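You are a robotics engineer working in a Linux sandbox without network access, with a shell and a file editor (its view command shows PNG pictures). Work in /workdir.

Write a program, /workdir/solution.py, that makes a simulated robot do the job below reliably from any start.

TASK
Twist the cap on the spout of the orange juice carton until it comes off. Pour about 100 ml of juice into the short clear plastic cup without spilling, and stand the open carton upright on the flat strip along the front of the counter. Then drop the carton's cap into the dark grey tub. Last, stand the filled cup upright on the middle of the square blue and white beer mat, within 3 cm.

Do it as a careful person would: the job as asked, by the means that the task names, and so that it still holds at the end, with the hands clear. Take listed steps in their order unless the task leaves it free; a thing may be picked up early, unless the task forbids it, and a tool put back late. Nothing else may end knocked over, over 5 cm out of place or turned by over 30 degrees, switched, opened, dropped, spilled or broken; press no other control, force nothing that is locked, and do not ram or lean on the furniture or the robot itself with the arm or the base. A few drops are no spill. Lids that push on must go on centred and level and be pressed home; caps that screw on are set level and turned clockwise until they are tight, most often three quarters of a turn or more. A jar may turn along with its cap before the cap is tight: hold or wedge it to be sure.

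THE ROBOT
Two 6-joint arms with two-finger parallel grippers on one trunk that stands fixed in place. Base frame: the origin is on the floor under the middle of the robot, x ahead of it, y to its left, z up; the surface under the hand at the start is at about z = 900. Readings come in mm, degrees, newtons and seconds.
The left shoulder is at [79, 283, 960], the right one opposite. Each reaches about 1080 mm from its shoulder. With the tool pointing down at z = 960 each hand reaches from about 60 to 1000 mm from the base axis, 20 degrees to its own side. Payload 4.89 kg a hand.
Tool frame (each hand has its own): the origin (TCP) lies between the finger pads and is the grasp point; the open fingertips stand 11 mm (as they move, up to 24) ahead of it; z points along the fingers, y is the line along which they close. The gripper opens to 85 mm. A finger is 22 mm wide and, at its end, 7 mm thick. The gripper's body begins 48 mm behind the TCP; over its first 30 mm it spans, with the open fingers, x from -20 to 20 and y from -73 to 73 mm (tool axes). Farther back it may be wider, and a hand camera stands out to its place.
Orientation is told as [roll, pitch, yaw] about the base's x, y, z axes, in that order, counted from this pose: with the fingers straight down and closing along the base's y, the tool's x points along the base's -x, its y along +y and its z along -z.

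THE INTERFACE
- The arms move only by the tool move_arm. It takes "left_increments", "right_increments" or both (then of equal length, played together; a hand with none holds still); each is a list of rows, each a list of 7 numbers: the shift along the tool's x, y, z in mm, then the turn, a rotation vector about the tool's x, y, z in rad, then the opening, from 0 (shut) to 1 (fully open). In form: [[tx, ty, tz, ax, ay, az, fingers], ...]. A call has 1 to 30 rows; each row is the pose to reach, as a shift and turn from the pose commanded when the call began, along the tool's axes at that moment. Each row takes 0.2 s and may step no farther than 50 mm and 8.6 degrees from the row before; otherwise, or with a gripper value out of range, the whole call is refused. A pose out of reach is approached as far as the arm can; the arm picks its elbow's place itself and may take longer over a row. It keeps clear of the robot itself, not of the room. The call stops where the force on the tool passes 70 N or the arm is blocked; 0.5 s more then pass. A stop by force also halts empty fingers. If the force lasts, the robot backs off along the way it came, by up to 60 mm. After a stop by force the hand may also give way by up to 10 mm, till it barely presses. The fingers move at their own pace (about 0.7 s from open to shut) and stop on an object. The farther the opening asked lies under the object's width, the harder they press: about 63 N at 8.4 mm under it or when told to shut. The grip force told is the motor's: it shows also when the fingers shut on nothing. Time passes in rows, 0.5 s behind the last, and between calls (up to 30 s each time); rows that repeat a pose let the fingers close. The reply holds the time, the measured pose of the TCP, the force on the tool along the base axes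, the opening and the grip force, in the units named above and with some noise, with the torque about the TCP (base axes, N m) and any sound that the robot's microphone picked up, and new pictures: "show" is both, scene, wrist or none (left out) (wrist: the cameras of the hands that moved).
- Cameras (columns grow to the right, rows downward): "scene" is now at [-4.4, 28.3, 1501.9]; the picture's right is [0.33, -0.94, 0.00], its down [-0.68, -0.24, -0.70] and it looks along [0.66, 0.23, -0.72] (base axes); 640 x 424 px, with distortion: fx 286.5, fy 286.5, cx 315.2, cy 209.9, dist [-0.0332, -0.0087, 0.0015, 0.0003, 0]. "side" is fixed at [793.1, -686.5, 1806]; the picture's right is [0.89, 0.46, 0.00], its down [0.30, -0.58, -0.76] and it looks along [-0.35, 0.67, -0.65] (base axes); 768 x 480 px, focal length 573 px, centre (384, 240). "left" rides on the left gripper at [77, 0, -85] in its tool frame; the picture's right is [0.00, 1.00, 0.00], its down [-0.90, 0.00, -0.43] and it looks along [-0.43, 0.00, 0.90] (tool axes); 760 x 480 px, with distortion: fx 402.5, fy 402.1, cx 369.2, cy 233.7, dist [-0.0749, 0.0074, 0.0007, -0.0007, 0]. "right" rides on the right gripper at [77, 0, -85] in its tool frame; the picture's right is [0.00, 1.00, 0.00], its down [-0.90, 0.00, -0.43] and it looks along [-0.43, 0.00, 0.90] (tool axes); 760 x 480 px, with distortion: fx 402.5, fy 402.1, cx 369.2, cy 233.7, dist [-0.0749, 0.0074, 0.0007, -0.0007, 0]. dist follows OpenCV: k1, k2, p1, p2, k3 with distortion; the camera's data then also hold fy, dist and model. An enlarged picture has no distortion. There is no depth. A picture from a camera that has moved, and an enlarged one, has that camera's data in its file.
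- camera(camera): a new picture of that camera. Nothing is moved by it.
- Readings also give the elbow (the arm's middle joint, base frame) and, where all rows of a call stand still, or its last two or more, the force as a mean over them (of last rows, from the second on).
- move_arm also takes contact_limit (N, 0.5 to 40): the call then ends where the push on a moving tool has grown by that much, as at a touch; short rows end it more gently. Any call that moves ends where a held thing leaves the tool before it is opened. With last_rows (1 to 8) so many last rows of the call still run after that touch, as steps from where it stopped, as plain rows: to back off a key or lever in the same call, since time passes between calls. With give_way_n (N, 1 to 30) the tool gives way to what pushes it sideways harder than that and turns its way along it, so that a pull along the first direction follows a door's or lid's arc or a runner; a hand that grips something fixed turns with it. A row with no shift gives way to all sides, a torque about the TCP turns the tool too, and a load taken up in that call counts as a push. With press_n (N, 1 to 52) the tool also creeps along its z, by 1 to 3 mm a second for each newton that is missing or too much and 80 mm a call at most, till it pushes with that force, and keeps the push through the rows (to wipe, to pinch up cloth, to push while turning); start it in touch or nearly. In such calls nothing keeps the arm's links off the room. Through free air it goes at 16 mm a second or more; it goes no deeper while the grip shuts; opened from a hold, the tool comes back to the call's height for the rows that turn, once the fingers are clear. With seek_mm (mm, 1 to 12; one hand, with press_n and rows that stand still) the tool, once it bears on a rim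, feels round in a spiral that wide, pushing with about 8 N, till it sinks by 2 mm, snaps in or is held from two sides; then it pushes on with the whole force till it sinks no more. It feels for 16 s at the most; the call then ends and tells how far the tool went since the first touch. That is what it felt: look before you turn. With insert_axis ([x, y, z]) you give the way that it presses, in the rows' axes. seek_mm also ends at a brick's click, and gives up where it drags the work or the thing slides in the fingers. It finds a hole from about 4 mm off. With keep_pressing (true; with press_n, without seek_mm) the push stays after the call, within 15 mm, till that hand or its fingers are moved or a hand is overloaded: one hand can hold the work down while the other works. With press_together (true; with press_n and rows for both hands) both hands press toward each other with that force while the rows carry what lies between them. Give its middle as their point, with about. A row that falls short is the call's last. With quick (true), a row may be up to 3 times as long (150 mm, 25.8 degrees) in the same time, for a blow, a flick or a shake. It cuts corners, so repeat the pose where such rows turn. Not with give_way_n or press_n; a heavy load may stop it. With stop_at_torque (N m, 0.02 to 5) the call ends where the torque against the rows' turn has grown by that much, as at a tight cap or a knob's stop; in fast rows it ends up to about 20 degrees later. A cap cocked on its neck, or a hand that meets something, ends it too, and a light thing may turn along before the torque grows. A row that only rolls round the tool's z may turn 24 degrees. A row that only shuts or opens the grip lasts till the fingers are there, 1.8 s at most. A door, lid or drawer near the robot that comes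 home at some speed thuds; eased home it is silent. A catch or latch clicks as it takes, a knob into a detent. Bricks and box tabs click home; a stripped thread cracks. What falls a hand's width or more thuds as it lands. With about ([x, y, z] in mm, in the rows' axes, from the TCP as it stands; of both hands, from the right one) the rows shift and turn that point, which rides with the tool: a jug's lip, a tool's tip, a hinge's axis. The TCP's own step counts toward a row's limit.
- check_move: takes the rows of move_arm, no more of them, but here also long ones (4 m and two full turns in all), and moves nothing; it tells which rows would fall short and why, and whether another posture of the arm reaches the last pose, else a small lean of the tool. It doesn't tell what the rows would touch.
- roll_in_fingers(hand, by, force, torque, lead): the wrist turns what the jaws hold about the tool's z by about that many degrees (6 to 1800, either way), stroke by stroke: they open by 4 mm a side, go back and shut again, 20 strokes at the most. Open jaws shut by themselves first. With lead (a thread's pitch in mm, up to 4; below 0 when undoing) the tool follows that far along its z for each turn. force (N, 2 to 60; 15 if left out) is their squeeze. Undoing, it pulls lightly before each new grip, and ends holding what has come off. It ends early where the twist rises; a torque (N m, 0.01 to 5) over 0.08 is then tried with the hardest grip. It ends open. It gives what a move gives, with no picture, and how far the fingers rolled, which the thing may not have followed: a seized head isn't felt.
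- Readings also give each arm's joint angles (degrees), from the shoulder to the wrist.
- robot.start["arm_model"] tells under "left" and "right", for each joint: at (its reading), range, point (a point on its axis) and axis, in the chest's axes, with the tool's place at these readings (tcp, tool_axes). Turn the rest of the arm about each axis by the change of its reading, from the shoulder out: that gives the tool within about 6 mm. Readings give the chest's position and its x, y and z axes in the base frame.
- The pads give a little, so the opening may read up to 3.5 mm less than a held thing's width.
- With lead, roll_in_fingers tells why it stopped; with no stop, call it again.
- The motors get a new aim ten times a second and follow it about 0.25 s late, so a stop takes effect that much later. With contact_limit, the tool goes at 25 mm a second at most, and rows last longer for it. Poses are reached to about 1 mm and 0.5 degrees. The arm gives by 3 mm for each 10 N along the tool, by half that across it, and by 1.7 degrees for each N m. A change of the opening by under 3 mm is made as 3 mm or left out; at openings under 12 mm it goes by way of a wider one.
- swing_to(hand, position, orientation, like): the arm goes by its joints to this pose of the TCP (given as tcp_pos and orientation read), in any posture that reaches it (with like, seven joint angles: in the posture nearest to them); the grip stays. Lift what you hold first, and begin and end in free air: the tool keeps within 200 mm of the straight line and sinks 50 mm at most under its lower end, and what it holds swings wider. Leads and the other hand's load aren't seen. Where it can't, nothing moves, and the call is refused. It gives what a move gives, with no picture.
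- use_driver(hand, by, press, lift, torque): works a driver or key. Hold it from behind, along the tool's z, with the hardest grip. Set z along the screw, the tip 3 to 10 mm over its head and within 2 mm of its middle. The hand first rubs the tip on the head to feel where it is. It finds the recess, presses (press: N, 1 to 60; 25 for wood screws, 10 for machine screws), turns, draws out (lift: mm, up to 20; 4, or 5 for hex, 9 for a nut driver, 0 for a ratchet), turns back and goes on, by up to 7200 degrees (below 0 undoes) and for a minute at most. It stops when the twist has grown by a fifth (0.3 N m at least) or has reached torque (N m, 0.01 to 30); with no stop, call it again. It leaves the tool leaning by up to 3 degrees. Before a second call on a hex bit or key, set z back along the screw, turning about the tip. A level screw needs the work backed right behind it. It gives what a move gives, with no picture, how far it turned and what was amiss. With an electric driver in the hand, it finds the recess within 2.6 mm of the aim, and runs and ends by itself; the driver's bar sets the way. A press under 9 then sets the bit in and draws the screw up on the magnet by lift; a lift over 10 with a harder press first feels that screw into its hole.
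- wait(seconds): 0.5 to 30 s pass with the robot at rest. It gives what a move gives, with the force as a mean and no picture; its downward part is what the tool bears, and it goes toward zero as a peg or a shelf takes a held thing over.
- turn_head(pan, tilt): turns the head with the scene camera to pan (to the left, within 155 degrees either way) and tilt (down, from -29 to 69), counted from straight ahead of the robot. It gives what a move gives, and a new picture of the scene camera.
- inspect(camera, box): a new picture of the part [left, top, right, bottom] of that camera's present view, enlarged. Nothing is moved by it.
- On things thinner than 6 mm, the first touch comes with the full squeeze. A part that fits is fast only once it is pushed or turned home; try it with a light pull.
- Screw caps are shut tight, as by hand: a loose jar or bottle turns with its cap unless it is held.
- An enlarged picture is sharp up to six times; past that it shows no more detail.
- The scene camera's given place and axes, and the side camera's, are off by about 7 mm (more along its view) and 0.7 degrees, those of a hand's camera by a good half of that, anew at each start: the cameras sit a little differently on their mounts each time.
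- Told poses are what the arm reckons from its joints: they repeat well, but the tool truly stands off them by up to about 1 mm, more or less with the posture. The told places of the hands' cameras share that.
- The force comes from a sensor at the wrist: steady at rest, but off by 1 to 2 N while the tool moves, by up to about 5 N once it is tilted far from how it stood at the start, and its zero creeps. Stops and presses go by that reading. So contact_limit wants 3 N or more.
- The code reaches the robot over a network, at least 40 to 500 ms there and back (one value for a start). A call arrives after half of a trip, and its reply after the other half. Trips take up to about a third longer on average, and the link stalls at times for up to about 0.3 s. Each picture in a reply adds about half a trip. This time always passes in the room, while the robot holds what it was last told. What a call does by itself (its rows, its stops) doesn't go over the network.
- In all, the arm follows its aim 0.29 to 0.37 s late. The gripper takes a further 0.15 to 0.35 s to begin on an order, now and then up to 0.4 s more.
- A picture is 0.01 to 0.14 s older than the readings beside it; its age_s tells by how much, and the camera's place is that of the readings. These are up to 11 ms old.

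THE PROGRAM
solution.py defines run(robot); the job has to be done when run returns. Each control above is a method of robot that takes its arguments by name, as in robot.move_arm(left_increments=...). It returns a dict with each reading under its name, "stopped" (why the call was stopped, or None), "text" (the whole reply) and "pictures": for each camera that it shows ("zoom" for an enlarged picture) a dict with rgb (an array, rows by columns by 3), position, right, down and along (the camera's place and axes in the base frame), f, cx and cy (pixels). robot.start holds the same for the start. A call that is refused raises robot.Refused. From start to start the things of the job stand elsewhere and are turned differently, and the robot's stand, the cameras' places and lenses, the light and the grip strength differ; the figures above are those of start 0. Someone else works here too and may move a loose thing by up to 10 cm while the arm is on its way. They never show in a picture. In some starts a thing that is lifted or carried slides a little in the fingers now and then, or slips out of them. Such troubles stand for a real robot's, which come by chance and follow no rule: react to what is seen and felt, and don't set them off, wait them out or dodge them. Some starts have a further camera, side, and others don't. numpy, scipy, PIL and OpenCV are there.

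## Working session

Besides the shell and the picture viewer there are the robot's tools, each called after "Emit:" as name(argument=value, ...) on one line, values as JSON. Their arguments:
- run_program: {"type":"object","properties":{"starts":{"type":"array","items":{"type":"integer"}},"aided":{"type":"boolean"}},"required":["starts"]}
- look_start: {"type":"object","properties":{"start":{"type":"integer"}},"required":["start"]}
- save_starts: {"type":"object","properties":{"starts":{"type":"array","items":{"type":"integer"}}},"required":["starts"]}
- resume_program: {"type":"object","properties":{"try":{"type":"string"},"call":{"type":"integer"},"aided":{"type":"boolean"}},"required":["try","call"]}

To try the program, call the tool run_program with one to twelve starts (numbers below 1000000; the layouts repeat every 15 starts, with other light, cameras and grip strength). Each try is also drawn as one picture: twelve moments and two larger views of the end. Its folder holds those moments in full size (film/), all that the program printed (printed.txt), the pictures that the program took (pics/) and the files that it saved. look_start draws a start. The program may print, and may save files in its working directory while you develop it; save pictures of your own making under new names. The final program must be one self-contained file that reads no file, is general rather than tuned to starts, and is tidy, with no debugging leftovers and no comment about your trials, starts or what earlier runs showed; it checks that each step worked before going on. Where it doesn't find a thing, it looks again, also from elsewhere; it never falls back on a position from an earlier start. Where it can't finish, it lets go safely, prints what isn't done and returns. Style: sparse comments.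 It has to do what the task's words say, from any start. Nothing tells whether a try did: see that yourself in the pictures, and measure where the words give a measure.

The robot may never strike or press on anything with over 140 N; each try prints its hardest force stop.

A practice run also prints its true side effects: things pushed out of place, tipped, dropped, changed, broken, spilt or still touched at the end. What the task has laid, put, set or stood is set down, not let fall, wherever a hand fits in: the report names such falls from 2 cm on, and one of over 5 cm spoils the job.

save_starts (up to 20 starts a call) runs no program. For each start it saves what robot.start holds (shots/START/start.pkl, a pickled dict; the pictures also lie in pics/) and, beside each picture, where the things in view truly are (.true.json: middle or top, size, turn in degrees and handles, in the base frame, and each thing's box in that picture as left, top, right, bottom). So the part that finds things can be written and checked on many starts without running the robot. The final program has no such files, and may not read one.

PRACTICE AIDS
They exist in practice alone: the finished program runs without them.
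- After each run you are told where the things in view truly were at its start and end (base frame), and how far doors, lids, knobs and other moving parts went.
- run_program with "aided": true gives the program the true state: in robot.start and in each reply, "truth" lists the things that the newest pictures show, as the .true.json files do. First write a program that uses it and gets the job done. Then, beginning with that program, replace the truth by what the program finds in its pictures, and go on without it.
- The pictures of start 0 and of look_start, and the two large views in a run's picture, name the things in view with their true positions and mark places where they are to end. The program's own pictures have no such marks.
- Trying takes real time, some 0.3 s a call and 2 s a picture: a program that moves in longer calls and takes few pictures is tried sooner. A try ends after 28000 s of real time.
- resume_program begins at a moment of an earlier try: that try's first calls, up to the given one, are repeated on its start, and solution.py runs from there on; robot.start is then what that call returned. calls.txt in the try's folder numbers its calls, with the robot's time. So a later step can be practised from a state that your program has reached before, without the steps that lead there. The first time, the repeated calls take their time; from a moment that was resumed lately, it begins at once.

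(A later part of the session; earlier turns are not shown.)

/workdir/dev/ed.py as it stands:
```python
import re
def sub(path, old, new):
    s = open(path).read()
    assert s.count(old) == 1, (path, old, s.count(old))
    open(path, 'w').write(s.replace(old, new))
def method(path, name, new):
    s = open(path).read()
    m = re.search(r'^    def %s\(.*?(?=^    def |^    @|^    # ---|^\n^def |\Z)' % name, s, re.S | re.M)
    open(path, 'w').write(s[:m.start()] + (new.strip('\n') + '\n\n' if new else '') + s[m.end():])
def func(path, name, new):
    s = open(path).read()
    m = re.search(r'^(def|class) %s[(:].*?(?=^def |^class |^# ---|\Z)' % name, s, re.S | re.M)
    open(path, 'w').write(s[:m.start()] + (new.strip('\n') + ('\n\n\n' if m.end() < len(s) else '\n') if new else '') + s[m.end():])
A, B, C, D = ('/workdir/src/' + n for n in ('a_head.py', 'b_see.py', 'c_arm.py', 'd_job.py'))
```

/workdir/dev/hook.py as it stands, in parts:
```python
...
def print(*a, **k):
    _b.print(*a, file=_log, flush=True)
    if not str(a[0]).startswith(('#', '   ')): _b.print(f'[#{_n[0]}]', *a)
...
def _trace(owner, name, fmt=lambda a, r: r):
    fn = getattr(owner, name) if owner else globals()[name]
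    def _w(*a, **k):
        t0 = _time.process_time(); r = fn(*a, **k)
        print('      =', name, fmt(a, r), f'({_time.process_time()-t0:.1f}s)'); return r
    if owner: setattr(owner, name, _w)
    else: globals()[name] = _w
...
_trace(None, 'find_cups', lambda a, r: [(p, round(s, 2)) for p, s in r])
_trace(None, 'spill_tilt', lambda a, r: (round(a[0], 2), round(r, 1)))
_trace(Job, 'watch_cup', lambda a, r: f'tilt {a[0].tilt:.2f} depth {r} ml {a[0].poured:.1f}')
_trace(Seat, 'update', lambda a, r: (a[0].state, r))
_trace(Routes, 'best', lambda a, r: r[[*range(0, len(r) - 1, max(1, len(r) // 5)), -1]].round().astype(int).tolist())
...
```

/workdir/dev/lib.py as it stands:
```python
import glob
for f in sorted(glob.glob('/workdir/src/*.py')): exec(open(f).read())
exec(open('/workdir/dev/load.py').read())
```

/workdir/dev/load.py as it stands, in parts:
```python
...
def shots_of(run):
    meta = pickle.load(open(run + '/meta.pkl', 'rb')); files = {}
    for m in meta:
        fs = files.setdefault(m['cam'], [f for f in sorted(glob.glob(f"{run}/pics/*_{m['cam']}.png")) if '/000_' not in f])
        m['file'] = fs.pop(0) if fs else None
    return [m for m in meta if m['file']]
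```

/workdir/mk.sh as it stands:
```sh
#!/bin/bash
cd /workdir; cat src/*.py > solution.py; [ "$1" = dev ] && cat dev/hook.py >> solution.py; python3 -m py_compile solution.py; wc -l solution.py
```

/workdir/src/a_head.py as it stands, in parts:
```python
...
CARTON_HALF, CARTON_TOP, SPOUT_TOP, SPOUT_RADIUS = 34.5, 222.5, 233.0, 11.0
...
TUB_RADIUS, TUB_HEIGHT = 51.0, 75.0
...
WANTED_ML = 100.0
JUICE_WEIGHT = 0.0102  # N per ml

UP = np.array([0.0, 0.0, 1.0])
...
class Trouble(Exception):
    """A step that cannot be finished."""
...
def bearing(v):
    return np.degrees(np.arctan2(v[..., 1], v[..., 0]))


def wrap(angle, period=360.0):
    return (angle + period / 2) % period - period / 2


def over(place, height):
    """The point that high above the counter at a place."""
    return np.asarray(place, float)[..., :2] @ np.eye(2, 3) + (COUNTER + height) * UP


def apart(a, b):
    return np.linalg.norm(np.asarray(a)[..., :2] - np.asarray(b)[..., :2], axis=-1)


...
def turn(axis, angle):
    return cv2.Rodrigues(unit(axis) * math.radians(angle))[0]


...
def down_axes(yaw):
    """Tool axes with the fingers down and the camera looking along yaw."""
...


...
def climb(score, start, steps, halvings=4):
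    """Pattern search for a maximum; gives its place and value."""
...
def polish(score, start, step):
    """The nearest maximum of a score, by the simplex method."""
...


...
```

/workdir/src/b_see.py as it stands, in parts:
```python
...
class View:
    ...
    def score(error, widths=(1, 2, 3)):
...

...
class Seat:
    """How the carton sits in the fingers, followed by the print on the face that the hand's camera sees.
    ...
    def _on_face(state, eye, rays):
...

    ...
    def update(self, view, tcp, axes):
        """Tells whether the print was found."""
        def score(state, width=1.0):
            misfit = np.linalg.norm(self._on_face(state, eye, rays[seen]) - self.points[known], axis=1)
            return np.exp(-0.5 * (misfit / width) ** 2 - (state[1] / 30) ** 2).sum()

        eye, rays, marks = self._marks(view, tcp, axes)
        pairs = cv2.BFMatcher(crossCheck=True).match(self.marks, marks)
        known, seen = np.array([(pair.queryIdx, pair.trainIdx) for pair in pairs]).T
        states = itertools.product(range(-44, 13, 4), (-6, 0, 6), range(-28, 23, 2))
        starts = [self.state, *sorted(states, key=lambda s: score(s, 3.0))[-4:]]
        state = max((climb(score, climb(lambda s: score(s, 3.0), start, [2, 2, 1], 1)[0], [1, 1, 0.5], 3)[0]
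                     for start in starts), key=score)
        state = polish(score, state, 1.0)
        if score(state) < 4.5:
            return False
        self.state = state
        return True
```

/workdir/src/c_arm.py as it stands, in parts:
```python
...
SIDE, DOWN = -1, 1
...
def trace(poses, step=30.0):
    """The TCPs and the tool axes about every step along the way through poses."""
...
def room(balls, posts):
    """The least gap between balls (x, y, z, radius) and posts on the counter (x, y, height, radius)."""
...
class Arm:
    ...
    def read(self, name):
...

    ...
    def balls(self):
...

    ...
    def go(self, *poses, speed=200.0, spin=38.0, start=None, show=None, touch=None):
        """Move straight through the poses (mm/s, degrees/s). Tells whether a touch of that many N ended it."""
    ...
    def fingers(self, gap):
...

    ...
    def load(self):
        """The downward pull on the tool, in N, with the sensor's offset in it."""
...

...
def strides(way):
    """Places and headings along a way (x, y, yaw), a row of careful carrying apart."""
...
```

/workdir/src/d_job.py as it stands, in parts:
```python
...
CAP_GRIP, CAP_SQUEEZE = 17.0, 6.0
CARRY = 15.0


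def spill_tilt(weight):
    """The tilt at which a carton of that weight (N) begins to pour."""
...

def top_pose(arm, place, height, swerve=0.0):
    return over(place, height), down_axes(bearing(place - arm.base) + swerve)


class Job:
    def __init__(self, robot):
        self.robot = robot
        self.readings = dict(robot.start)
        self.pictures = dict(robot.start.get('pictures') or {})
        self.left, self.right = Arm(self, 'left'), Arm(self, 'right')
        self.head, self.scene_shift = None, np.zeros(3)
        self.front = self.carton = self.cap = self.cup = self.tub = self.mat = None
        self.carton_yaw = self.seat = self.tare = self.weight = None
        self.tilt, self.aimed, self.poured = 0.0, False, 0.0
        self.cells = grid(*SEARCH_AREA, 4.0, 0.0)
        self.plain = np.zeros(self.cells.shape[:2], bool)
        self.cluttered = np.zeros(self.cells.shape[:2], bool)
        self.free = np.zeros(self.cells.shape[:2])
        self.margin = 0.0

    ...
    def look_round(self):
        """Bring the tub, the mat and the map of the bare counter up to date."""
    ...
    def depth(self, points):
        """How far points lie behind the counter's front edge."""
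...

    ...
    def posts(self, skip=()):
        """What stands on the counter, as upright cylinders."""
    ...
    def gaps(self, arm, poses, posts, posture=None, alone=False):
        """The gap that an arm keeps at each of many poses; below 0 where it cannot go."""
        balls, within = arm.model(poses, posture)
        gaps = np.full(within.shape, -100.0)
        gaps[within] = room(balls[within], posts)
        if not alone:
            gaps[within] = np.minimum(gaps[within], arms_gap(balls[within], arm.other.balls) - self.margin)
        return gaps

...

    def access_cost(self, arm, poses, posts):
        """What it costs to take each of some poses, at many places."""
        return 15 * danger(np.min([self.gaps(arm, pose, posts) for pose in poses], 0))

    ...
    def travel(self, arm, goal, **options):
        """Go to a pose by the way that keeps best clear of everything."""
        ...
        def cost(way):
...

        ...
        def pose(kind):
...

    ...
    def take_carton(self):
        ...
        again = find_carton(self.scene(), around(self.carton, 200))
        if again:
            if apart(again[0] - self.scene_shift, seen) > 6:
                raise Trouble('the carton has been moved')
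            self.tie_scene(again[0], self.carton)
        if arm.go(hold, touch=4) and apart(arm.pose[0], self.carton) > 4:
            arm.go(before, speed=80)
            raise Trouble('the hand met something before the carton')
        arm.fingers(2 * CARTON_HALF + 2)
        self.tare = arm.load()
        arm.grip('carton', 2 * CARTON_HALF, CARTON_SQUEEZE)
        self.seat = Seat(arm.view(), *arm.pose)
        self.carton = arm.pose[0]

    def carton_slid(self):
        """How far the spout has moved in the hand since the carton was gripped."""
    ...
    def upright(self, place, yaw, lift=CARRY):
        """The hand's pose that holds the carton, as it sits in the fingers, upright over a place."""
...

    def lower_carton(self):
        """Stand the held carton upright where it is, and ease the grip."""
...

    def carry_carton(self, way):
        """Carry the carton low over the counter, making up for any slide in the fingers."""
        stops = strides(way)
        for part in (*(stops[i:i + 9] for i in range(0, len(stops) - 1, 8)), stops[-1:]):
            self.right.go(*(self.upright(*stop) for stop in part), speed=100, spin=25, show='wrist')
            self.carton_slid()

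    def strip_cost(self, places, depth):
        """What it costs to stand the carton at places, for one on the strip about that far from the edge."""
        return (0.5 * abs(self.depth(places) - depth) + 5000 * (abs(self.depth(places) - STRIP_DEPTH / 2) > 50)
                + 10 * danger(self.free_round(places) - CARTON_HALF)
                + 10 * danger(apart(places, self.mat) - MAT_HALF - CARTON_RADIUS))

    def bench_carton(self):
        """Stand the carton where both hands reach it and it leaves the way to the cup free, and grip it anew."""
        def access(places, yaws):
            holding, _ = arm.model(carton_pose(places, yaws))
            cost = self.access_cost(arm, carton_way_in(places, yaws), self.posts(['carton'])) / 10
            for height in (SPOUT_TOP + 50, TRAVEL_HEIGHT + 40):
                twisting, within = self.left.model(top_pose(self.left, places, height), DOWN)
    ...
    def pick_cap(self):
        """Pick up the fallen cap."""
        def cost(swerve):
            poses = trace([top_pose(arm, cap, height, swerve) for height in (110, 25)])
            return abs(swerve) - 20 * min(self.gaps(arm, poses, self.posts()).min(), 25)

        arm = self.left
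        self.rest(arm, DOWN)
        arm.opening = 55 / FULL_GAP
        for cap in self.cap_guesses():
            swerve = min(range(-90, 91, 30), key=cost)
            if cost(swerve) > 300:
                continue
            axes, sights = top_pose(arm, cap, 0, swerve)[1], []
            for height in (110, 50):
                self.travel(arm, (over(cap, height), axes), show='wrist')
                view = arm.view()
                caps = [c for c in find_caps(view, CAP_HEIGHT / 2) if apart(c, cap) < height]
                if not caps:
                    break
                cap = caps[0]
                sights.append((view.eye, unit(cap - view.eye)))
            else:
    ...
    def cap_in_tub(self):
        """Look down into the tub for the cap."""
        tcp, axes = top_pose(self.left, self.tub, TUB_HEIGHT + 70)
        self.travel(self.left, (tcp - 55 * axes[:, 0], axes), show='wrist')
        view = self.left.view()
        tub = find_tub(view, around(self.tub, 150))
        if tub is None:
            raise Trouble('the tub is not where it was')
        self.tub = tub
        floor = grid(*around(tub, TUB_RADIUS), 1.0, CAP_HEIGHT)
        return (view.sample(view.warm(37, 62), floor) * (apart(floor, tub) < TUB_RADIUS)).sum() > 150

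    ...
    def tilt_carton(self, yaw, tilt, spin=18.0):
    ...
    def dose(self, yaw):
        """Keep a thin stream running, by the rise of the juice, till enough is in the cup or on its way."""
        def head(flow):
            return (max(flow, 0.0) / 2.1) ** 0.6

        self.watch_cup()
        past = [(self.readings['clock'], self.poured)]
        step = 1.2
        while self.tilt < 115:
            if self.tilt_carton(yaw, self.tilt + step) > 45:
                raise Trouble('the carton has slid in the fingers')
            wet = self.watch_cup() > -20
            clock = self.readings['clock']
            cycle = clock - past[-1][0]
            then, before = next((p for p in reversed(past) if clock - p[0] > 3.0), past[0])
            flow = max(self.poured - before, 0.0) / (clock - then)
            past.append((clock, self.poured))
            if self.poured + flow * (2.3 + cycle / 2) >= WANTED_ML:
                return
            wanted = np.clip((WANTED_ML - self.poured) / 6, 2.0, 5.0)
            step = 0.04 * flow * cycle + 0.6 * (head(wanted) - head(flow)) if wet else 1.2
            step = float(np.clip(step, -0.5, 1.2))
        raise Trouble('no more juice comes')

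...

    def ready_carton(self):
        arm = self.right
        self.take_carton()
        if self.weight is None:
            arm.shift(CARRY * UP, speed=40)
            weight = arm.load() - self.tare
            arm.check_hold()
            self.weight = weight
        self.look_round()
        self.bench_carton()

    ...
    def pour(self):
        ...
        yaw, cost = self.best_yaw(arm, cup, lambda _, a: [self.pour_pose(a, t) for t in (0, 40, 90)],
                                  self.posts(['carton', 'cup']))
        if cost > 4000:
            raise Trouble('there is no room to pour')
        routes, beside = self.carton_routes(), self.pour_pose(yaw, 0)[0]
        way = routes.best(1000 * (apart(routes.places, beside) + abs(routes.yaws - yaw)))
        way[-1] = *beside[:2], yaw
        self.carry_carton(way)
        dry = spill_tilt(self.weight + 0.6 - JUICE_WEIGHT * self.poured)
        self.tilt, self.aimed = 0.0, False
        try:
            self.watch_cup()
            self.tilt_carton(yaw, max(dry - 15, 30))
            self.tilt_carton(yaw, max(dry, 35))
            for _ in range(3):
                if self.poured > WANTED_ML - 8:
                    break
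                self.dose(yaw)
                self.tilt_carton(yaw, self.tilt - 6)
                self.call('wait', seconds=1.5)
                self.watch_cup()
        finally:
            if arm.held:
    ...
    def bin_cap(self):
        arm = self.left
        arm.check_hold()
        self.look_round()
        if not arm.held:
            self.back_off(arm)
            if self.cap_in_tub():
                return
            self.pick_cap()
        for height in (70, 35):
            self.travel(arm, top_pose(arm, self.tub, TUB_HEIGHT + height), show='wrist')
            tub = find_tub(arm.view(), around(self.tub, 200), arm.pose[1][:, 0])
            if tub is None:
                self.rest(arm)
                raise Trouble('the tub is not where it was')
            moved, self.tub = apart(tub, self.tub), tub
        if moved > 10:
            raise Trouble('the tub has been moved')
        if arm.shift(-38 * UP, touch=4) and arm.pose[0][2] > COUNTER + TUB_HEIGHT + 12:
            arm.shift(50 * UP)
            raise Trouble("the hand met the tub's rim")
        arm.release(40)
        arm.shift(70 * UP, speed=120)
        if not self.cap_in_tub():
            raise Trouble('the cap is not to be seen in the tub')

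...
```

```bash
cd /workdir; cat > /tmp/e.py <<'EOF'
exec(open('dev/ed.py').read())
func(D, 'spill_tilt', '')
sub(A, "JUICE_WEIGHT = 0.0102  # N per ml\n", "")
method(C, 'load', '')
sub('dev/hook.py', "_trace(None, 'spill_tilt', lambda a, r: (round(a[0], 2), round(r, 1)))\n", "")
sub('dev/hook.py', "(a[0].state, r)", "(a[0].state, r)")
sub(D, "self.carton_yaw = self.seat = self.tare = self.weight = None", "self.carton_yaw = self.seat = None")
sub(D, '''        arm.fingers(2 * CARTON_HALF + 2)
        self.tare = arm.load()
''', '''        arm.fingers(2 * CARTON_HALF + 2)
''')
sub(D, "CARRY = 15.0\n", "CARRY = 15.0\nFIRST_TILT = 55.0  # even a brimful carton gives less than the wanted amount here\n")
method(D, 'ready_carton', '''
    def ready_carton(self):
        self.take_carton()
        self.look_round()
        self.bench_carton()
''')
sub(D, '''        dry = spill_tilt(self.weight + 0.6 - JUICE_WEIGHT * self.poured)
''', '')
sub(D, '''            self.tilt_carton(yaw, max(dry - 15, 30))
            self.tilt_carton(yaw, max(dry, 35))
''', '''            self.tilt_carton(yaw, FIRST_TILT / 2)
            self.tilt_carton(yaw, FIRST_TILT)
''')
sub(D, "while self.tilt < 115:", "while self.tilt < 105:")
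sub(D, '''            step = 0.04 * flow * cycle + 0.6 * (head(wanted) - head(flow)) if wet else 1.2
            step = float(np.clip(step, -0.5, 1.2))
''', '''            step = np.clip(0.04 * flow * cycle + 0.6 * (head(wanted) - head(flow)), -0.5, 1.2)
            if not wet:
                step = np.interp(self.tilt, [FIRST_TILT, 72], [4.0, 1.2])
''')
method(D, 'carry_carton', '''
    def carry_carton(self, way):
        """Carry the carton low over the counter, making up for any slide in the fingers."""
        arm, stops = self.right, strides(way)
        for _ in range(len(stops) + 20):
            level = self.upright(self.carton, arm.heading)
            if abs(level[0][2] - arm.pose[0][2]) > 4 or np.abs(level[1] - arm.pose[1]).max() > 0.08:
                arm.go(level, speed=40, spin=15, show='wrist')
            elif stops:
                touched = arm.go(*(self.upright(*stop) for stop in stops[:7]), speed=100, spin=25, touch=3, show='wrist')
                off = [apart(place, self.carton) + 4 * abs(wrap(yaw - arm.heading)) for place, yaw in stops[:7]]
                stops = stops[np.argmin(off) + (min(off) < 10) if touched else 7:]
            else:
                return
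            if self.carton_slid() > 40:
                break
        self.lower_carton()
        raise Trouble('the carton has slid in the fingers')
''')
sub(D, '''        gaps[within] = room(balls[within], posts)
''', '''        gaps[within] = room(balls[within], posts)
        if self.front is not None:
            gaps = np.minimum(gaps, -self.depth(balls[..., 0, :3]) - SHOULDER_RADIUS)
''')
sub(C, "MAST = ", "SHOULDER_RADIUS = 75.0\nMAST = ")
sub(D, '''    def access_cost(''', '''    def best_top(self, arm, place, height, posts):
        """The tool axes with which an arm best comes down to that height over a place, and the gap it keeps."""
        options = []
        for swerve, lean in itertools.product(range(-90, 91, 30), range(-20, 21, 10)):
            axes = down_axes(bearing(place - arm.base) + swerve) @ turn([0, 1, 0], lean)
            gap = self.gaps(arm, trace([(over(place, height + rise), axes) for rise in (85, 0)]), posts, DOWN).min()
            options.append((abs(swerve) + 3 * abs(lean) - 20 * min(gap, 22), axes, gap))
        return min(options, key=lambda o: o[0])[1:]

    def access_cost(''')
sub(D, '''def top_pose(arm, place, height, swerve=0.0):
    return over(place, height), down_axes(bearing(place - arm.base) + swerve)''', '''def top_pose(arm, place, height):
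    return over(place, height), down_axes(bearing(place - arm.base))''')
sub(D, '''        def cost(swerve):
            poses = trace([top_pose(arm, cap, height, swerve) for height in (110, 25)])
            return abs(swerve) - 20 * min(self.gaps(arm, poses, self.posts()).min(), 25)

''', '')
sub(D, '''            swerve = min(range(-90, 91, 30), key=cost)
            if cost(swerve) > 300:
                continue
            axes, sights = top_pose(arm, cap, 0, swerve)[1], []
''', '''            axes, gap = self.best_top(arm, cap, 25, self.posts())
            if gap < -12:
                continue
            sights = []
''')
sub(D, '''        tcp, axes = top_pose(self.left, self.tub, TUB_HEIGHT + 70)
        self.travel(self.left, (tcp - 55 * axes[:, 0], axes), show='wrist')
''', '''        axes, _ = self.best_top(self.left, self.tub, TUB_HEIGHT, self.posts(['tub']))
        self.travel(self.left, (over(self.tub, TUB_HEIGHT) - axes @ [55, 0, 70], axes), show='wrist')
''')
sub(D, '''        for height in (70, 35):
            self.travel(arm, top_pose(arm, self.tub, TUB_HEIGHT + height), show='wrist')
''', '''        axes, _ = self.best_top(arm, self.tub, TUB_HEIGHT, self.posts(['tub']))
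        for height in (70, 35):
            self.travel(arm, (over(self.tub, TUB_HEIGHT + height), axes), show='wrist')
''')
# seat: sideways play
sub(B, '''        def score(state, width=1.0):
            misfit = np.linalg.norm(self._on_face(state, eye, rays[seen]) - self.points[known], axis=1)
            return np.exp(-0.5 * (misfit / width) ** 2 - (state[1] / 30) ** 2).sum()
''', '''        def score(fit, width=1.0):
            *state, aside, roll = fit
            points = self._on_face(state, eye, rays[seen]) @ turn(UP, roll)[:2, :2] + [0, aside]
            misfit = np.linalg.norm(points - self.points[known], axis=1)
            return np.exp(-0.5 * (misfit / width) ** 2 - (state[1] / 40) ** 2 - (aside / 15) ** 2 - (roll / 15) ** 2).sum()

        def refine(fit):
            return polish(score, climb(lambda f: score(f, 3.0), fit, [2, 2, 1, 1, 1], 2)[0], 1.0)
''')
sub(B, '''        states = itertools.product(range(-44, 13, 4), (-6, 0, 6), range(-28, 23, 2))
        starts = [self.state, *sorted(states, key=lambda s: score(s, 3.0))[-4:]]
        state = max((climb(score, climb(lambda s: score(s, 3.0), start, [2, 2, 1], 1)[0], [1, 1, 0.5], 3)[0]
                     for start in starts), key=score)
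        state = polish(score, state, 1.0)
        if score(state) < 4.5:
            return False
        self.state = state
''', '''        fit = refine([*self.state, 0, 0])
        if score(fit) < 0.3 * len(pairs):
            starts = itertools.product(range(-44, 13, 4), range(-6, 19, 6), range(-28, 27, 2), [0], [0])
            fit = max(fit, *map(refine, sorted(starts, key=lambda f: score(f, 3.0))[-4:]), key=score)
        if score(fit) < 5:
            return False
        self.state = fit[:3]
''')
EOF
python3 /tmp/e.py; ./mk.sh dev; cat > dev/seat2.py <<'EOF'
exec(open('/workdir/dev/lib.py').read())
import time, sys
ST = [(-8,0,0), (-18,0,0), (-35,0,0), (-8,0,8), (-8,0,13), (-6,0,16), (-15,3,18), (-25,0,12), (-20,-5,5), (-8,0,-8), (-8,4,-15), (-22,-4,-20), (-12,0,-26)]
for run in sys.argv[1:]:
    ms = [m for m in shots_of(run) if m['cam'] == 'right']
    k = [i for i, m in enumerate(ms) if m['names'][0] == 'view'][0]
    m = ms[k]; v = load(m['file'], m['shift'])
    seat = Seat(v, *m['pose']); out = []
    for m, st in zip(ms[k + 1:], ST if '020' in run else [(0,0,0)] * 99):
        v = load(m['file'], m['shift'])
        if '020' in run: seat.state = np.zeros(3)
        t = time.process_time(); r = seat.update(v, *m['pose']); t = time.process_time() - t
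        out.append(('%d,%d,%d' % tuple(np.round(seat.state - st)) if r else 'LOST') + ('*' if t > 0.25 else ''))
    print(run, ' '.join(out))
EOF
python3 dev/seat2.py runs/020_start* runs/019_start3 runs/021_start3 runs/021_start13 | cut -c1-700
```

```text
1616 solution.pyTraceback (most recent call last):
  File "/workdir/dev/seat2.py", line 6, in <module>
    k = [i for i, m in enumerate(ms) if m['names'][0] == 'view'][0]
                                        ~~~~~~~~~~^^^
IndexError: list index out of range
```

```bash
cd /workdir; sed -i "s/m\['names'\]\[0\] == 'view'\]\[0\]/m['names'][:1] == ['view']][0]/" dev/seat2.py; python3 dev/seat2.py runs/020_start* runs/019_start3 runs/021_start3 runs/021_start13 | cut -c1-700; grep -A1 -E "^#(59|6[0-4]|8[01]) " runs/021_start3/log.txt | cut -c1-140
```

```text
runs/020_start10 1,0,1 1,-1,1* 1,-1,1* 0,0,0* 1,-1,1* 0,-1,0* -3,-5,-4* 2,0,1* 2,0,1* 0,0,2 0,0,1 1,1,2 -9,-2,5
runs/020_start11 1,0,1 2,0,1 2,-1,1 2,0,1 1,0,0 3,1,1 LOST 6,4,4 2,0,1 1,-1,1 0,0,1 1,1,3 0,0,2
runs/020_start12 1,0,1 2,0,1 2,-1,1 1,0,0 2,0,1 0,-1,-1 LOST -3,-4,-5 1,0,1* 2,0,1 0,0,1 2,2,2 -6,-2,5
runs/020_start7 1,-1,1 1,-1,1* 2,-2,1* 1,0,0* 1,0,0* 0,-1,0* 4,0,2* 0,-1,0* 1,-1,1* 1,0,2 -1,0,1 1,1,2 -1,-2,1
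runs/020_start8 2,0,1 2,-1,1* 3,0,1* 2,1,0 1,0,0 3,0,0 1,-4,-4 4,1,0 2,1,1* 1,0,2 0,-1,2 1,1,3 -8,-3,6
runs/020_start9 0,0,1 2,0,1* 1,0,1* 0,0,0 1,-1,0* 0,-1,0 2,0,1 0,-2,-1* 1,1,1* 1,1,2 0,-4,-2 1,4,4 1,-2,-1
runs/019_start3 0,0,0 -6,-2,18* -5,-2,18 -6,-2,18* -5,-2,18* 2,-4,19*
runs/021_start3 0,0,0 0,0,0 0,0,0 0,0,0 0,0,0 1,0,0 1,0,2 1,0,1 1,0,1 -11,-5,-3 -12,-5,-3 -12,-5,-2 -12,-5,-3 -12,-5,-3 -12,-5,-3 -12,-5,-3 -11,-5,-3 -12,-5,-3 -12,-5,-3 -12,-5,-3 -12,-5,-2 -12,-5,-3 -12,-5,-3 -12,-5,-3 -12,-5,-3 -12,-5,-3 -12,-5,-3 -12,-5,-3 -12,-5,-3 -12,-5,-2 -12,-5,-3 -12,-5,-3 -12,-5,-3 -12,-5,-3 -12,-5,-3 -12,-5,-3 -12,-5,-3 -12,-5,-3 -12,-5,-3 -12,-5,-3 -12,-5,-3 -12,-5,-3 -12,-5,-3 -12,-5,-3 -12,-5,-3 -12,-5,-3 -12,-5,-2 -12,-5,-3 -12,-5,-3 -12,-5,-3 -12,-5,-3 -12,-5,-3 -12,-5,-3 -12,-5,-3 -12,-5,-3 -12,-5,-3 -12,-5,-3 -12,-5,-3 -12,-5,-2 -12,-5,-3 -12,-5,-3 -12,-5,-3 -12,-5,-3 -12,-5,-3 -12,-5,-3 -12,-5,-2 -12,-5,-2 -12,-6,-2 -12,-5,-2 -12,-6,-2 LOST*
runs/021_start13 0,0,0 LOST LOST LOST LOST LOST LOST -26,1,-14* LOST 0,-1,0 0,-1,0 0,-1,0 0,-1,0 1,0,1 -1,0,0 -1,0,0 0,0,0 -1,0,0 -1,0,0 -1,0,0 -1,0,0 -1,0,0 -1,0,0 -1,0,0 -1,0,0 -1,0,0 -1,0,0 -1,0,0 -1,0,0 -1,0,0 -1,0,0 -1,0,0 -1,0,0 -1,0,0 -1,0,0 -1,0,0 -1,0,0 -1,0,0 -6,-1,1 -7,-1,1 -7,-1,1 -7,-1,1 -7,-2,1 -7,-1,1 LOST*
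#59 149.3 move_arm park_cap<unscrew<attempt l [517.8, 450.1, 945.0] F[0.3, 0.4, -0.3] g26.9/31.6
      T lid [519.0, 450.0, 932.0] -75.0 1
#60 149.3 camera view<carton_slid<pour
      = update (array([0.8, 0.4, 0.9]), True) (0.1s)
#61 149.3 inspect zoom<cup_guesses<pour
      = find_cups [(array([543.8, 199.1, 975. ]), 0.73), (array([509.8, 271.1, 975. ]), 0.38)] (0.1s)
--
#62 154.7 move_arm carry_carton<pour<attempt r [566.7, 27.8, 1040.0] F[-0.9, 2.2, 0.0] g66.8/38.9
      T juice carton [560.0, 20.0, 1019.0] 51.0 7
--
#63 157.8 move_arm carry_carton<pour<attempt r [646.8, 126.8, 1053.7] F[-0.5, 2.1, -1.1] g66.8/37.6
      T juice carton [642.0, 122.0, 1031.0] 52.0 2
--
#64 159.4 move_arm carry_carton<pour<attempt r [645.8, 123.5, 1051.5] F[-0.4, 2.8, -2.0] g66.8/37.3
      T juice carton [640.0, 116.0, 1030.0] 52.0 5
--
#80 174.3 inspect zoom<watch_cup<dose
      = find_cups [(array([542.3, 198.6, 975. ]), 0.62)] (0.0s)
--
#81 176.1 move_arm tilt_carton<dose<pour r [603.5, 144.4, 1043.5] F[-0.3, 3.1, -1.9] g66.8/37.7
      T juice carton [609.0, 128.0, 1027.0] 48.0 43
```

Emit:
run_program(starts=[10,11,13,14,15,16,17,19,20,21], aided=true)

```text
start 10: the program ran to its end; ended at 326 s after 169 calls; force stops 0; side effects: none; picture: runs/022_start10/film.png
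truly, at the start (base frame, mm): juice carton middle [441.0, 220.0, 1016.0], turned -58.0 degrees; plastic cup middle [944.0, 248.0, 933.0], turned -90.0 degrees; counter front strip top [360.0, -300.0, 900.0], turned -90.0 degrees; lid middle [441.0, 220.0, 1131.0], turned -58.0 degrees; scrap tub middle [427.0, 507.0, 938.0], turned -7.0 degrees; beer mat middle [434.0, 80.0, 901.0], turned -88.0 degrees
truly, at the end (base frame, mm): juice carton middle [340.0, 280.0, 1016.0], turned -22.0 degrees; plastic cup middle [438.0, 81.0, 940.0], turned -100.0 degrees; counter front strip top [360.0, -300.0, 900.0], turned -90.0 degrees; lid middle [425.0, 507.0, 916.0], turned -175.0 degrees; scrap tub middle [427.0, 507.0, 938.0], turned -7.0 degrees; beer mat middle [434.0, 80.0, 901.0], turned -88.0 degrees; crown cap middle [447.0, 504.0, 907.0], turned -7.0 degrees; crown cap middle [415.0, 491.0, 907.0], turned -7.0 degrees; crown cap middle [419.0, 525.0, 907.0], turned -7.0 degrees; small block middle [656.0, 460.0, 922.0], turned -76.0 degrees
truly, parts that move: sugar syrup pump slides from 0 (shut) to 13 (open) mm: -0 at the start, -0 to -0 on the way, -0 at the end; first lane key slides from 0 (shut) to 5 (open) mm: -0 at the start, -0 to -0 on the way, -0 at the end; second lane key slides from 0 (shut) to 5 (open) mm: -0 at the start, -0 to -0 on the way, -0 at the end; third lane key slides from 0 (shut) to 5 (open) mm: -0 at the start, -0 to -0 on the way, -0 at the end; first cup carrier slides from 0 (shut) to 395 (open) mm: 0 at the start, 0 to 0 on the way, 0 at the end; second cup carrier slides from 0 (shut) to 368 (open) mm: 0 at the start, 0 to 0 on the way, 0 at the end; third cup carrier slides from 0 (shut) to 318 (open) mm: 0 at the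 start, 0 to 0 on the way, 0 at the end; fourth cup carrier slides from 0 (shut) to 319 (open) mm: 0 at the start, 0 to 0 on the way, 0 at the end
[#118] Poured about 102 ml.
[#155] The cup stands 4 mm from the middle of the mat.
[#155] Done.

start 11: the program ran to its end; ended at 345 s after 167 calls; force stops 0; side effects: none; picture: runs/022_start11/film.png
truly, at the start (base frame, mm): juice carton middle [424.0, 216.0, 1016.0], turned 120.0 degrees; plastic cup middle [994.0, 248.0, 933.0], turned -90.0 degrees; counter front strip top [410.0, -300.0, 900.0], turned -90.0 degrees; lid middle [424.0, 216.0, 1131.0], turned 120.0 degrees; scrap tub middle [357.0, 408.0, 938.0], turned 47.0 degrees; beer mat middle [494.0, -60.0, 901.0], turned -105.0 degrees; crown cap middle [363.0, 389.0, 907.0], turned 47.0 degrees; crown cap middle [338.0, 412.0, 907.0], turned 47.0 degrees; crown cap middle [371.0, 423.0, 907.0], turned 47.0 degrees
truly, at the end (base frame, mm): juice carton middle [421.0, -720.0, 1016.0], turned 20.0 degrees; plastic cup middle [498.0, -56.0, 940.0], turned -121.0 degrees; counter front strip top [410.0, -300.0, 900.0], turned -90.0 degrees; lid middle [363.0, 413.0, 916.0], turned -3.0 degrees; scrap tub middle [357.0, 408.0, 938.0], turned 47.0 degrees; beer mat middle [494.0, -60.0, 901.0], turned -105.0 degrees; small block middle [534.0, 460.0, 922.0], turned -76.0 degrees; crown cap middle [371.0, 423.0, 907.0], turned 47.0 degrees; crown cap middle [363.0, 389.0, 907.0], turned 47.0 degrees; crown cap middle [337.0, 412.0, 907.0], turned 47.0 degrees
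truly, parts that move: sugar syrup pump slides from 0 (shut) to 13 (open) mm: -0 at the start, -0 to -0 on the way, -0 at the end; first lane key slides from 0 (shut) to 5 (open) mm: -0 at the start, -0 to -0 on the way, -0 at the end; second lane key slides from 0 (shut) to 5 (open) mm: -0 at the start, -0 to -0 on the way, -0 at the end; third lane key slides from 0 (shut) to 5 (open) mm: -0 at the start, -0 to -0 on the way, -0 at the end; first cup carrier slides from 0 (shut) to 395 (open) mm: 0 at the start, 0 to 0 on the way, -0 at the end; second cup carrier slides from 0 (shut) to 368 (open) mm: 0 at the start, 0 to 0 on the way, 0 at the end; main switch turns from 0 (shut) to 90 (open) degrees: 0 at the start, 0 to 0 on the way, 0 at the end; third cup carrier slides from 0 (shut) to 318 (open) mm: 0 at the start, 0 to 0 on the way, 0 at the end
[#112] Poured about 99 ml.
[#153] The cup stands 4 mm from the middle of the mat.
[#153] Done.

start 13: the program ran to its end; ended at 312 s after 178 calls; force stops 0; side effects: none; picture: runs/022_start13/film.png
truly, at the start (base frame, mm): juice carton middle [393.0, 198.0, 1016.0], turned -179.0 degrees; plastic cup middle [994.0, 248.0, 933.0], turned -90.0 degrees; counter front strip top [410.0, -300.0, 900.0], turned -90.0 degrees; lid middle [393.0, 198.0, 1131.0], turned -179.0 degrees; scrap tub middle [499.0, 406.0, 938.0], turned 64.0 degrees; beer mat middle [448.0, 14.0, 901.0], turned -125.0 degrees
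truly, at the end (base frame, mm): juice carton middle [402.0, -218.0, 1016.0], turned 81.0 degrees; plastic cup middle [451.0, 11.0, 940.0], turned -123.0 degrees; counter front strip top [410.0, -300.0, 900.0], turned -90.0 degrees; lid middle [495.0, 407.0, 916.0], turned -35.0 degrees; scrap tub middle [499.0, 406.0, 938.0], turned 64.0 degrees; beer mat middle [448.0, 14.0, 901.0], turned -125.0 degrees; small block middle [610.0, 499.0, 922.0], turned -76.0 degrees; sugar syrup pump middle [822.0, 800.0, 1115.0], slid to -0.0 (shut 0.0, open 13.0)
truly, parts that move: sugar syrup pump slides from 0 (shut) to 13 (open) mm: -0 at the start, -0 to -0 on the way, -0 at the end; second lane key slides from 0 (shut) to 5 (open) mm: -0 at the start, -0 to -0 on the way, -0 at the end; first lane key slides from 0 (shut) to 5 (open) mm: -0 at the start, -0 to -0 on the way, -0 at the end; third lane key slides from 0 (shut) to 5 (open) mm: -0 at the start, -0 to -0 on the way, -0 at the end; fourth lane key slides from 0 (shut) to 5 (open) mm: -0 at the start, -0 to -0 on the way, -0 at the end; first cup carrier slides from 0 (shut) to 395 (open) mm: 0 at the start, 0 to 0 on the way, -0 at the end; second cup carrier slides from 0 (shut) to 368 (open) mm: 0 at the start, 0 to 0 on the way, 0 at the end; main switch turns from 0 (shut) to 90 (open) degrees: 0 at the start, 0 to 0 on the way, 0 at the end
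[#126] Poured about 97 ml.
[#164] The cup stands 3 mm from the middle of the mat.
[#164] Done.

start 14: the program ran to its end; ended at 326 s after 164 calls; force stops 0; side effects: none; picture: runs/022_start14/film.png
truly, at the start (base frame, mm): juice carton middle [400.0, 193.0, 1016.0], turned -22.0 degrees; plastic cup middle [944.0, 248.0, 933.0], turned -90.0 degrees; counter front strip top [360.0, -300.0, 900.0], turned -90.0 degrees; lid middle [400.0, 193.0, 1131.0], turned -22.0 degrees; scrap tub middle [300.0, 493.0, 938.0], turned -24.0 degrees; beer mat middle [391.0, 53.0, 901.0], turned 95.0 degrees
truly, at the end (base frame, mm): juice carton middle [319.0, 243.0, 1016.0], turned -21.0 degrees; plastic cup middle [396.0, 63.0, 940.0], turned -103.0 degrees; counter front strip top [360.0, -300.0, 900.0], turned -90.0 degrees; lid middle [276.0, 503.0, 913.0], turned 9.0 degrees; scrap tub middle [300.0, 493.0, 938.0], turned -24.0 degrees; beer mat middle [391.0, 53.0, 901.0], turned 94.0 degrees; small block middle [516.0, 460.0, 922.0], turned -76.0 degrees; crown cap middle [317.0, 485.0, 907.0], turned -24.0 degrees; crown cap middle [300.0, 515.0, 907.0], turned -21.0 degrees; crown cap middle [285.0, 482.0, 907.0], turned -22.0 degrees
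truly, parts that move: sugar syrup pump slides from 0 (shut) to 13 (open) mm: -0 at the start, -0 to -0 on the way, -0 at the end; second lane key slides from 0 (shut) to 5 (open) mm: -0 at the start, -0 to -0 on the way, -0 at the end; first lane key slides from 0 (shut) to 5 (open) mm: -0 at the start, -0 to -0 on the way, -0 at the end; third lane key slides from 0 (shut) to 5 (open) mm: -0 at the start, -0 to -0 on the way, -0 at the end; first cup carrier slides from 0 (shut) to 395 (open) mm: 0 at the start, 0 to 0 on the way, 0 at the end; second cup carrier slides from 0 (shut) to 368 (open) mm: 0 at the start, 0 to 0 on the way, 0 at the end; third cup carrier slides from 0 (shut) to 318 (open) mm: 0 at the start, 0 to 0 on the way, 0 at the end; main switch turns from 0 (shut) to 90 (open) degrees: 0 at the start, 0 to 0 on the way, 0 at the end
[#115] Poured about 99 ml.
[#150] The cup stands 9 mm from the middle of the mat.
[#150] Done.

start 15: the program ran to its end; ended at 299 s after 162 calls; force stops 0; side effects: none; picture: runs/022_start15/film.png
truly, at the start (base frame, mm): juice carton middle [463.0, 150.0, 1016.0], turned -69.0 degrees; plastic cup middle [944.0, 248.0, 933.0], turned -90.0 degrees; counter front strip top [360.0, -300.0, 900.0], turned -90.0 degrees; lid middle [463.0, 150.0, 1131.0], turned -69.0 degrees; scrap tub middle [303.0, 469.0, 938.0], turned 64.0 degrees; beer mat middle [310.0, -140.0, 901.0], turned 140.0 degrees; crown cap middle [315.0, 453.0, 907.0], turned 64.0 degrees
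truly, at the end (base frame, mm): juice carton middle [420.0, -319.0, 1016.0], turned -115.0 degrees; plastic cup middle [564.0, 140.0, 938.0], turned -107.0 degrees; counter front strip top [360.0, -300.0, 900.0], turned -90.0 degrees; lid middle [279.0, 461.0, 915.0], turned -127.0 degrees; scrap tub middle [303.0, 469.0, 938.0], turned 64.0 degrees; beer mat middle [310.0, -140.0, 901.0], turned 140.0 degrees; small block middle [560.0, 528.0, 922.0], turned -76.0 degrees; crown cap middle [317.0, 451.0, 907.0], turned 63.0 degrees; crown cap middle [312.0, 487.0, 907.0], turned 64.0 degrees; crown cap middle [283.0, 468.0, 907.0], turned 63.0 degrees
truly, parts that move: sugar syrup pump slides from 0 (shut) to 13 (open) mm: -0 at the start, -0 to -0 on the way, -0 at the end; first lane key slides from 0 (shut) to 5 (open) mm: -0 at the start, -0 to -0 on the way, -0 at the end; third lane key slides from 0 (shut) to 5 (open) mm: -0 at the start, -0 to -0 on the way, -0 at the end; second lane key slides from 0 (shut) to 5 (open) mm: -0 at the start, -0 to -0 on the way, -0 at the end; first cup carrier slides from 0 (shut) to 395 (open) mm: 0 at the start, 0 to 0 on the way, -0 at the end; second cup carrier slides from 0 (shut) to 368 (open) mm: 0 at the start, 0 to 0 on the way, 0 at the end; main switch turns from 0 (shut) to 90 (open) degrees: 0 at the start, 0 to 0 on the way, 0 at the end; third cup carrier slides from 0 (shut) to 318 (open) mm: 0 at the start, 0 to 0 on the way, 0 at the end
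[#114] Poured about 101 ml.
[#134] Trying to drop the cap into the tub: the tub is not where it was.
[#136] Trying to drop the cap into the tub: the tub is not where it was.
[#138] Trying to drop the cap into the tub: the tub is not where it was.
[#140] Trying to drop the cap into the tub: the tub is not where it was.
[#142] Trying to drop the cap into the tub: the tub is not where it was.
[#144] Trying to drop the cap into the tub: the tub is not where it was.
[#145] Not done: drop the cap into the tub; stand the cup on the mat

start 16: the program ran to its end; ended at 326 s after 168 calls; force stops 0; side effects: none; picture: runs/022_start16/film.png
truly, at the start (base frame, mm): juice carton middle [483.0, 145.0, 1016.0], turned 53.0 degrees; plastic cup middle [994.0, 248.0, 933.0], turned -90.0 degrees; counter front strip top [410.0, -300.0, 900.0], turned -90.0 degrees; lid middle [483.0, 145.0, 1131.0], turned 53.0 degrees; scrap tub middle [375.0, 563.0, 938.0], turned -152.0 degrees; beer mat middle [328.0, -134.0, 901.0], turned -124.0 degrees; crown cap middle [392.0, 552.0, 907.0], turned -152.0 degrees; small block middle [666.0, 460.0, 922.0], turned -76.0 degrees; crown cap middle [357.0, 554.0, 907.0], turned -152.0 degrees
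truly, at the end (base frame, mm): juice carton middle [438.0, -320.0, 1016.0], turned -25.0 degrees; plastic cup middle [324.0, -138.0, 940.0], turned -143.0 degrees; counter front strip top [410.0, -300.0, 900.0], turned -90.0 degrees; lid middle [372.0, 560.0, 916.0], turned -72.0 degrees; scrap tub middle [375.0, 563.0, 938.0], turned -152.0 degrees; beer mat middle [328.0, -134.0, 901.0], turned -124.0 degrees; small block middle [666.0, 460.0, 922.0], turned -76.0 degrees; sugar syrup pump middle [822.0, 800.0, 1115.0], slid to -0.0 (shut 0.0, open 13.0)
truly, parts that move: sugar syrup pump slides from 0 (shut) to 13 (open) mm: -0 at the start, -0 to -0 on the way, -0 at the end; second lane key slides from 0 (shut) to 5 (open) mm: -0 at the start, -0 to -0 on the way, -0 at the end; first lane key slides from 0 (shut) to 5 (open) mm: -0 at the start, -0 to -0 on the way, -0 at the end; third lane key slides from 0 (shut) to 5 (open) mm: -0 at the start, -0 to -0 on the way, -0 at the end; first cup carrier slides from 0 (shut) to 395 (open) mm: 0 at the start, 0 to 0 on the way, -0 at the end; second cup carrier slides from 0 (shut) to 368 (open) mm: 0 at the start, 0 to 0 on the way, 0 at the end; main switch turns from 0 (shut) to 90 (open) degrees: 0 at the start, 0 to 0 on the way, 0 at the end; third cup carrier slides from 0 (shut) to 318 (open) mm: 0 at the start, 0 to 0 on the way, 0 at the end
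[#116] Poured about 99 ml.
[#154] The cup stands 6 mm from the middle of the mat.
[#154] Done.

start 17: the program ran to its end; ended at 405 s after 193 calls; force stops 0; side effects: none; picture: runs/022_start17/film.png
truly, at the start (base frame, mm): juice carton middle [388.0, 111.0, 1016.0], turned 174.0 degrees; plastic cup middle [944.0, 198.0, 933.0], turned -90.0 degrees; counter front strip top [360.0, -350.0, 900.0], turned -90.0 degrees; lid middle [388.0, 111.0, 1131.0], turned 174.0 degrees; scrap tub middle [396.0, 241.0, 938.0], turned 123.0 degrees; beer mat middle [370.0, -105.0, 901.0], turned -177.0 degrees; crown cap middle [387.0, 223.0, 907.0], turned 123.0 degrees; crown cap middle [385.0, 258.0, 907.0], turned 123.0 degrees; crown cap middle [416.0, 242.0, 907.0], turned 123.0 degrees
truly, at the end (base frame, mm): juice carton middle [379.0, -619.0, 1016.0], turned 18.0 degrees; plastic cup middle [374.0, -114.0, 940.0], turned -144.0 degrees; counter front strip top [360.0, -350.0, 900.0], turned -90.0 degrees; lid middle [390.0, 242.0, 916.0], turned -2.0 degrees; scrap tub middle [396.0, 241.0, 938.0], turned 123.0 degrees; beer mat middle [368.0, -105.0, 901.0], turned -177.0 degrees; small block middle [500.0, 410.0, 922.0], turned -76.0 degrees; sugar syrup pump middle [772.0, 750.0, 1115.0], slid to -0.0 (shut 0.0, open 13.0); crown cap middle [416.0, 242.0, 907.0], turned 123.0 degrees; sugar syrup bottle middle [790.0, 750.0, 992.0], turned -90.0 degrees
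truly, parts that move: sugar syrup pump slides from 0 (shut) to 13 (open) mm: -0 at the start, -0 to -0 on the way, -0 at the end; second lane key slides from 0 (shut) to 5 (open) mm: -0 at the start, -0 to -0 on the way, -0 at the end; first lane key slides from 0 (shut) to 5 (open) mm: -0 at the start, -0 to -0 on the way, -0 at the end; third lane key slides from 0 (shut) to 5 (open) mm: -0 at the start, -0 to -0 on the way, -0 at the end; first cup carrier slides from 0 (shut) to 395 (open) mm: 0 at the start, 0 to 0 on the way, 0 at the end; second cup carrier slides from 0 (shut) to 368 (open) mm: 0 at the start, 0 to 0 on the way, 0 at the end; third cup carrier slides from 0 (shut) to 318 (open) mm: 0 at the start, 0 to 0 on the way, 0 at the end; fourth cup carrier slides from 0 (shut) to 319 (open) mm: 0 at the start, 0 to 0 on the way, 0 at the end
[#54] Trying to pour the juice: the carton slipped out of the fingers.
[#135] Poured about 96 ml.
[#175] The cup stands 10 mm from the middle of the mat.
[#175] Done.

start 19: the program ran to its end; ended at 299 s after 165 calls; force stops 0; side effects: none; picture: runs/022_start19/film.png
truly, at the start (base frame, mm): juice carton middle [515.0, 163.0, 1016.0], turned 39.0 degrees; plastic cup middle [994.0, 248.0, 933.0], turned -90.0 degrees; counter front strip top [410.0, -300.0, 900.0], turned -90.0 degrees; lid middle [515.0, 163.0, 1131.0], turned 39.0 degrees; scrap tub middle [504.0, 504.0, 938.0], turned -15.0 degrees; beer mat middle [434.0, -129.0, 901.0], turned -80.0 degrees
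truly, at the end (base frame, mm): juice carton middle [441.0, -361.0, 1016.0], turned -31.0 degrees; plastic cup middle [434.0, -127.0, 940.0], turned -134.0 degrees; counter front strip top [410.0, -300.0, 900.0], turned -90.0 degrees; lid middle [503.0, 504.0, 916.0], turned -70.0 degrees; scrap tub middle [504.0, 504.0, 938.0], turned -15.0 degrees; beer mat middle [434.0, -129.0, 901.0], turned -80.0 degrees; small block middle [610.0, 530.0, 922.0], turned -76.0 degrees
truly, parts that move: sugar syrup pump slides from 0 (shut) to 13 (open) mm: -0 at the start, -0 to -0 on the way, -0 at the end; second lane key slides from 0 (shut) to 5 (open) mm: -0 at the start, -0 to -0 on the way, -0 at the end; first lane key slides from 0 (shut) to 5 (open) mm: -0 at the start, -0 to -0 on the way, -0 at the end; third lane key slides from 0 (shut) to 5 (open) mm: -0 at the start, -0 to -0 on the way, -0 at the end; first cup carrier slides from 0 (shut) to 395 (open) mm: 0 at the start, 0 to 0 on the way, 0 at the end; second cup carrier slides from 0 (shut) to 368 (open) mm: 0 at the start, 0 to 0 on the way, 0 at the end; main switch turns from 0 (shut) to 90 (open) degrees: 0 at the start, 0 to 0 on the way, 0 at the end; third cup carrier slides from 0 (shut) to 318 (open) mm: 0 at the start, 0 to 0 on the way, 0 at the end
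[#114] Poured about 98 ml.
[#151] The cup stands 5 mm from the middle of the mat.
[#151] Done.

start 20: the program ran to its end; ended at 364 s after 186 calls; force stops 0; side effects: none; picture: runs/022_start20/film.png
truly, at the start (base frame, mm): juice carton middle [463.0, 182.0, 1016.0], turned 97.0 degrees; plastic cup middle [944.0, 248.0, 933.0], turned -90.0 degrees; counter front strip top [360.0, -300.0, 900.0], turned -90.0 degrees; lid middle [463.0, 182.0, 1131.0], turned 97.0 degrees; scrap tub middle [366.0, 571.0, 938.0], turned 116.0 degrees; beer mat middle [400.0, -84.0, 901.0], turned 36.0 degrees
truly, at the end (base frame, mm): juice carton middle [381.0, -622.0, 1016.0], turned -72.0 degrees; plastic cup middle [398.0, -84.0, 940.0], turned -134.0 degrees; counter front strip top [360.0, -300.0, 900.0], turned -90.0 degrees; lid middle [341.0, 574.0, 909.0], turned -69.0 degrees; scrap tub middle [366.0, 571.0, 938.0], turned 116.0 degrees; beer mat middle [400.0, -84.0, 901.0], turned 36.0 degrees; small block middle [596.0, 460.0, 922.0], turned -76.0 degrees; sugar syrup pump middle [772.0, 800.0, 1115.0], slid to -0.0 (shut 0.0, open 13.0)
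truly, parts that move: sugar syrup pump slides from 0 (shut) to 13 (open) mm: -0 at the start, -0 to -0 on the way, -0 at the end; first lane key slides from 0 (shut) to 5 (open) mm: -0 at the start, -0 to -0 on the way, -0 at the end; second lane key slides from 0 (shut) to 5 (open) mm: -0 at the start, -0 to -0 on the way, -0 at the end; third lane key slides from 0 (shut) to 5 (open) mm: -0 at the start, -0 to -0 on the way, -0 at the end; first cup carrier slides from 0 (shut) to 395 (open) mm: 0 at the start, 0 to 0 on the way, -0 at the end; second cup carrier slides from 0 (shut) to 368 (open) mm: 0 at the start, 0 to 0 on the way, 0 at the end; third cup carrier slides from 0 (shut) to 318 (open) mm: 0 at the start, 0 to 0 on the way, 0 at the end; fourth cup carrier slides from 0 (shut) to 319 (open) mm: 0 at the start, 0 to 0 on the way, 0 at the end
[#130] Poured about 101 ml.
[#170] The cup stands 4 mm from the middle of the mat.
[#170] Done.

start 21: the program ran to its end; ended at 301 s after 174 calls; force stops 0; side effects: none; picture: runs/022_start21/film.png
truly, at the start (base frame, mm): juice carton middle [464.0, 202.0, 1016.0], turned 64.0 degrees; plastic cup middle [994.0, 248.0, 933.0], turned -90.0 degrees; counter front strip top [410.0, -300.0, 900.0], turned -90.0 degrees; lid middle [464.0, 202.0, 1131.0], turned 64.0 degrees; scrap tub middle [357.0, 428.0, 938.0], turned 88.0 degrees; beer mat middle [383.0, -82.0, 901.0], turned 168.0 degrees
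truly, at the end (base frame, mm): juice carton middle [423.0, -301.0, 1016.0], turned -22.0 degrees; plastic cup middle [384.0, -80.0, 940.0], turned -136.0 degrees; counter front strip top [410.0, -300.0, 900.0], turned -90.0 degrees; lid middle [349.0, 439.0, 916.0], turned -88.0 degrees; scrap tub middle [357.0, 428.0, 938.0], turned 88.0 degrees; beer mat middle [383.0, -82.0, 901.0], turned 168.0 degrees; small block middle [495.0, 460.0, 922.0], turned -76.0 degrees; crown cap middle [376.0, 417.0, 907.0], turned 88.0 degrees; crown cap middle [358.0, 448.0, 907.0], turned 88.0 degrees; crown cap middle [337.0, 418.0, 907.0], turned 89.0 degrees
truly, parts that move: sugar syrup pump slides from 0 (shut) to 13 (open) mm: -0 at the start, -0 to -0 on the way, -0 at the end; second lane key slides from 0 (shut) to 5 (open) mm: -0 at the start, -0 to -0 on the way, -0 at the end; first lane key slides from 0 (shut) to 5 (open) mm: -0 at the start, -0 to -0 on the way, -0 at the end; third lane key slides from 0 (shut) to 5 (open) mm: -0 at the start, -0 to -0 on the way, -0 at the end; first cup carrier slides from 0 (shut) to 395 (open) mm: 0 at the start, 0 to 0 on the way, -0 at the end; second cup carrier slides from 0 (shut) to 368 (open) mm: 0 at the start, 0 to 0 on the way, 0 at the end; main switch turns from 0 (shut) to 90 (open) degrees: 0 at the start, 0 to 0 on the way, 0 at the end; fourth lane key slides from 0 (shut) to 5 (open) mm: -0 at the start, -0 to -0 on the way, -0 at the end
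[#123] Poured about 101 ml.
[#160] The cup stands 4 mm from the middle of the mat.
[#160] Done.
```

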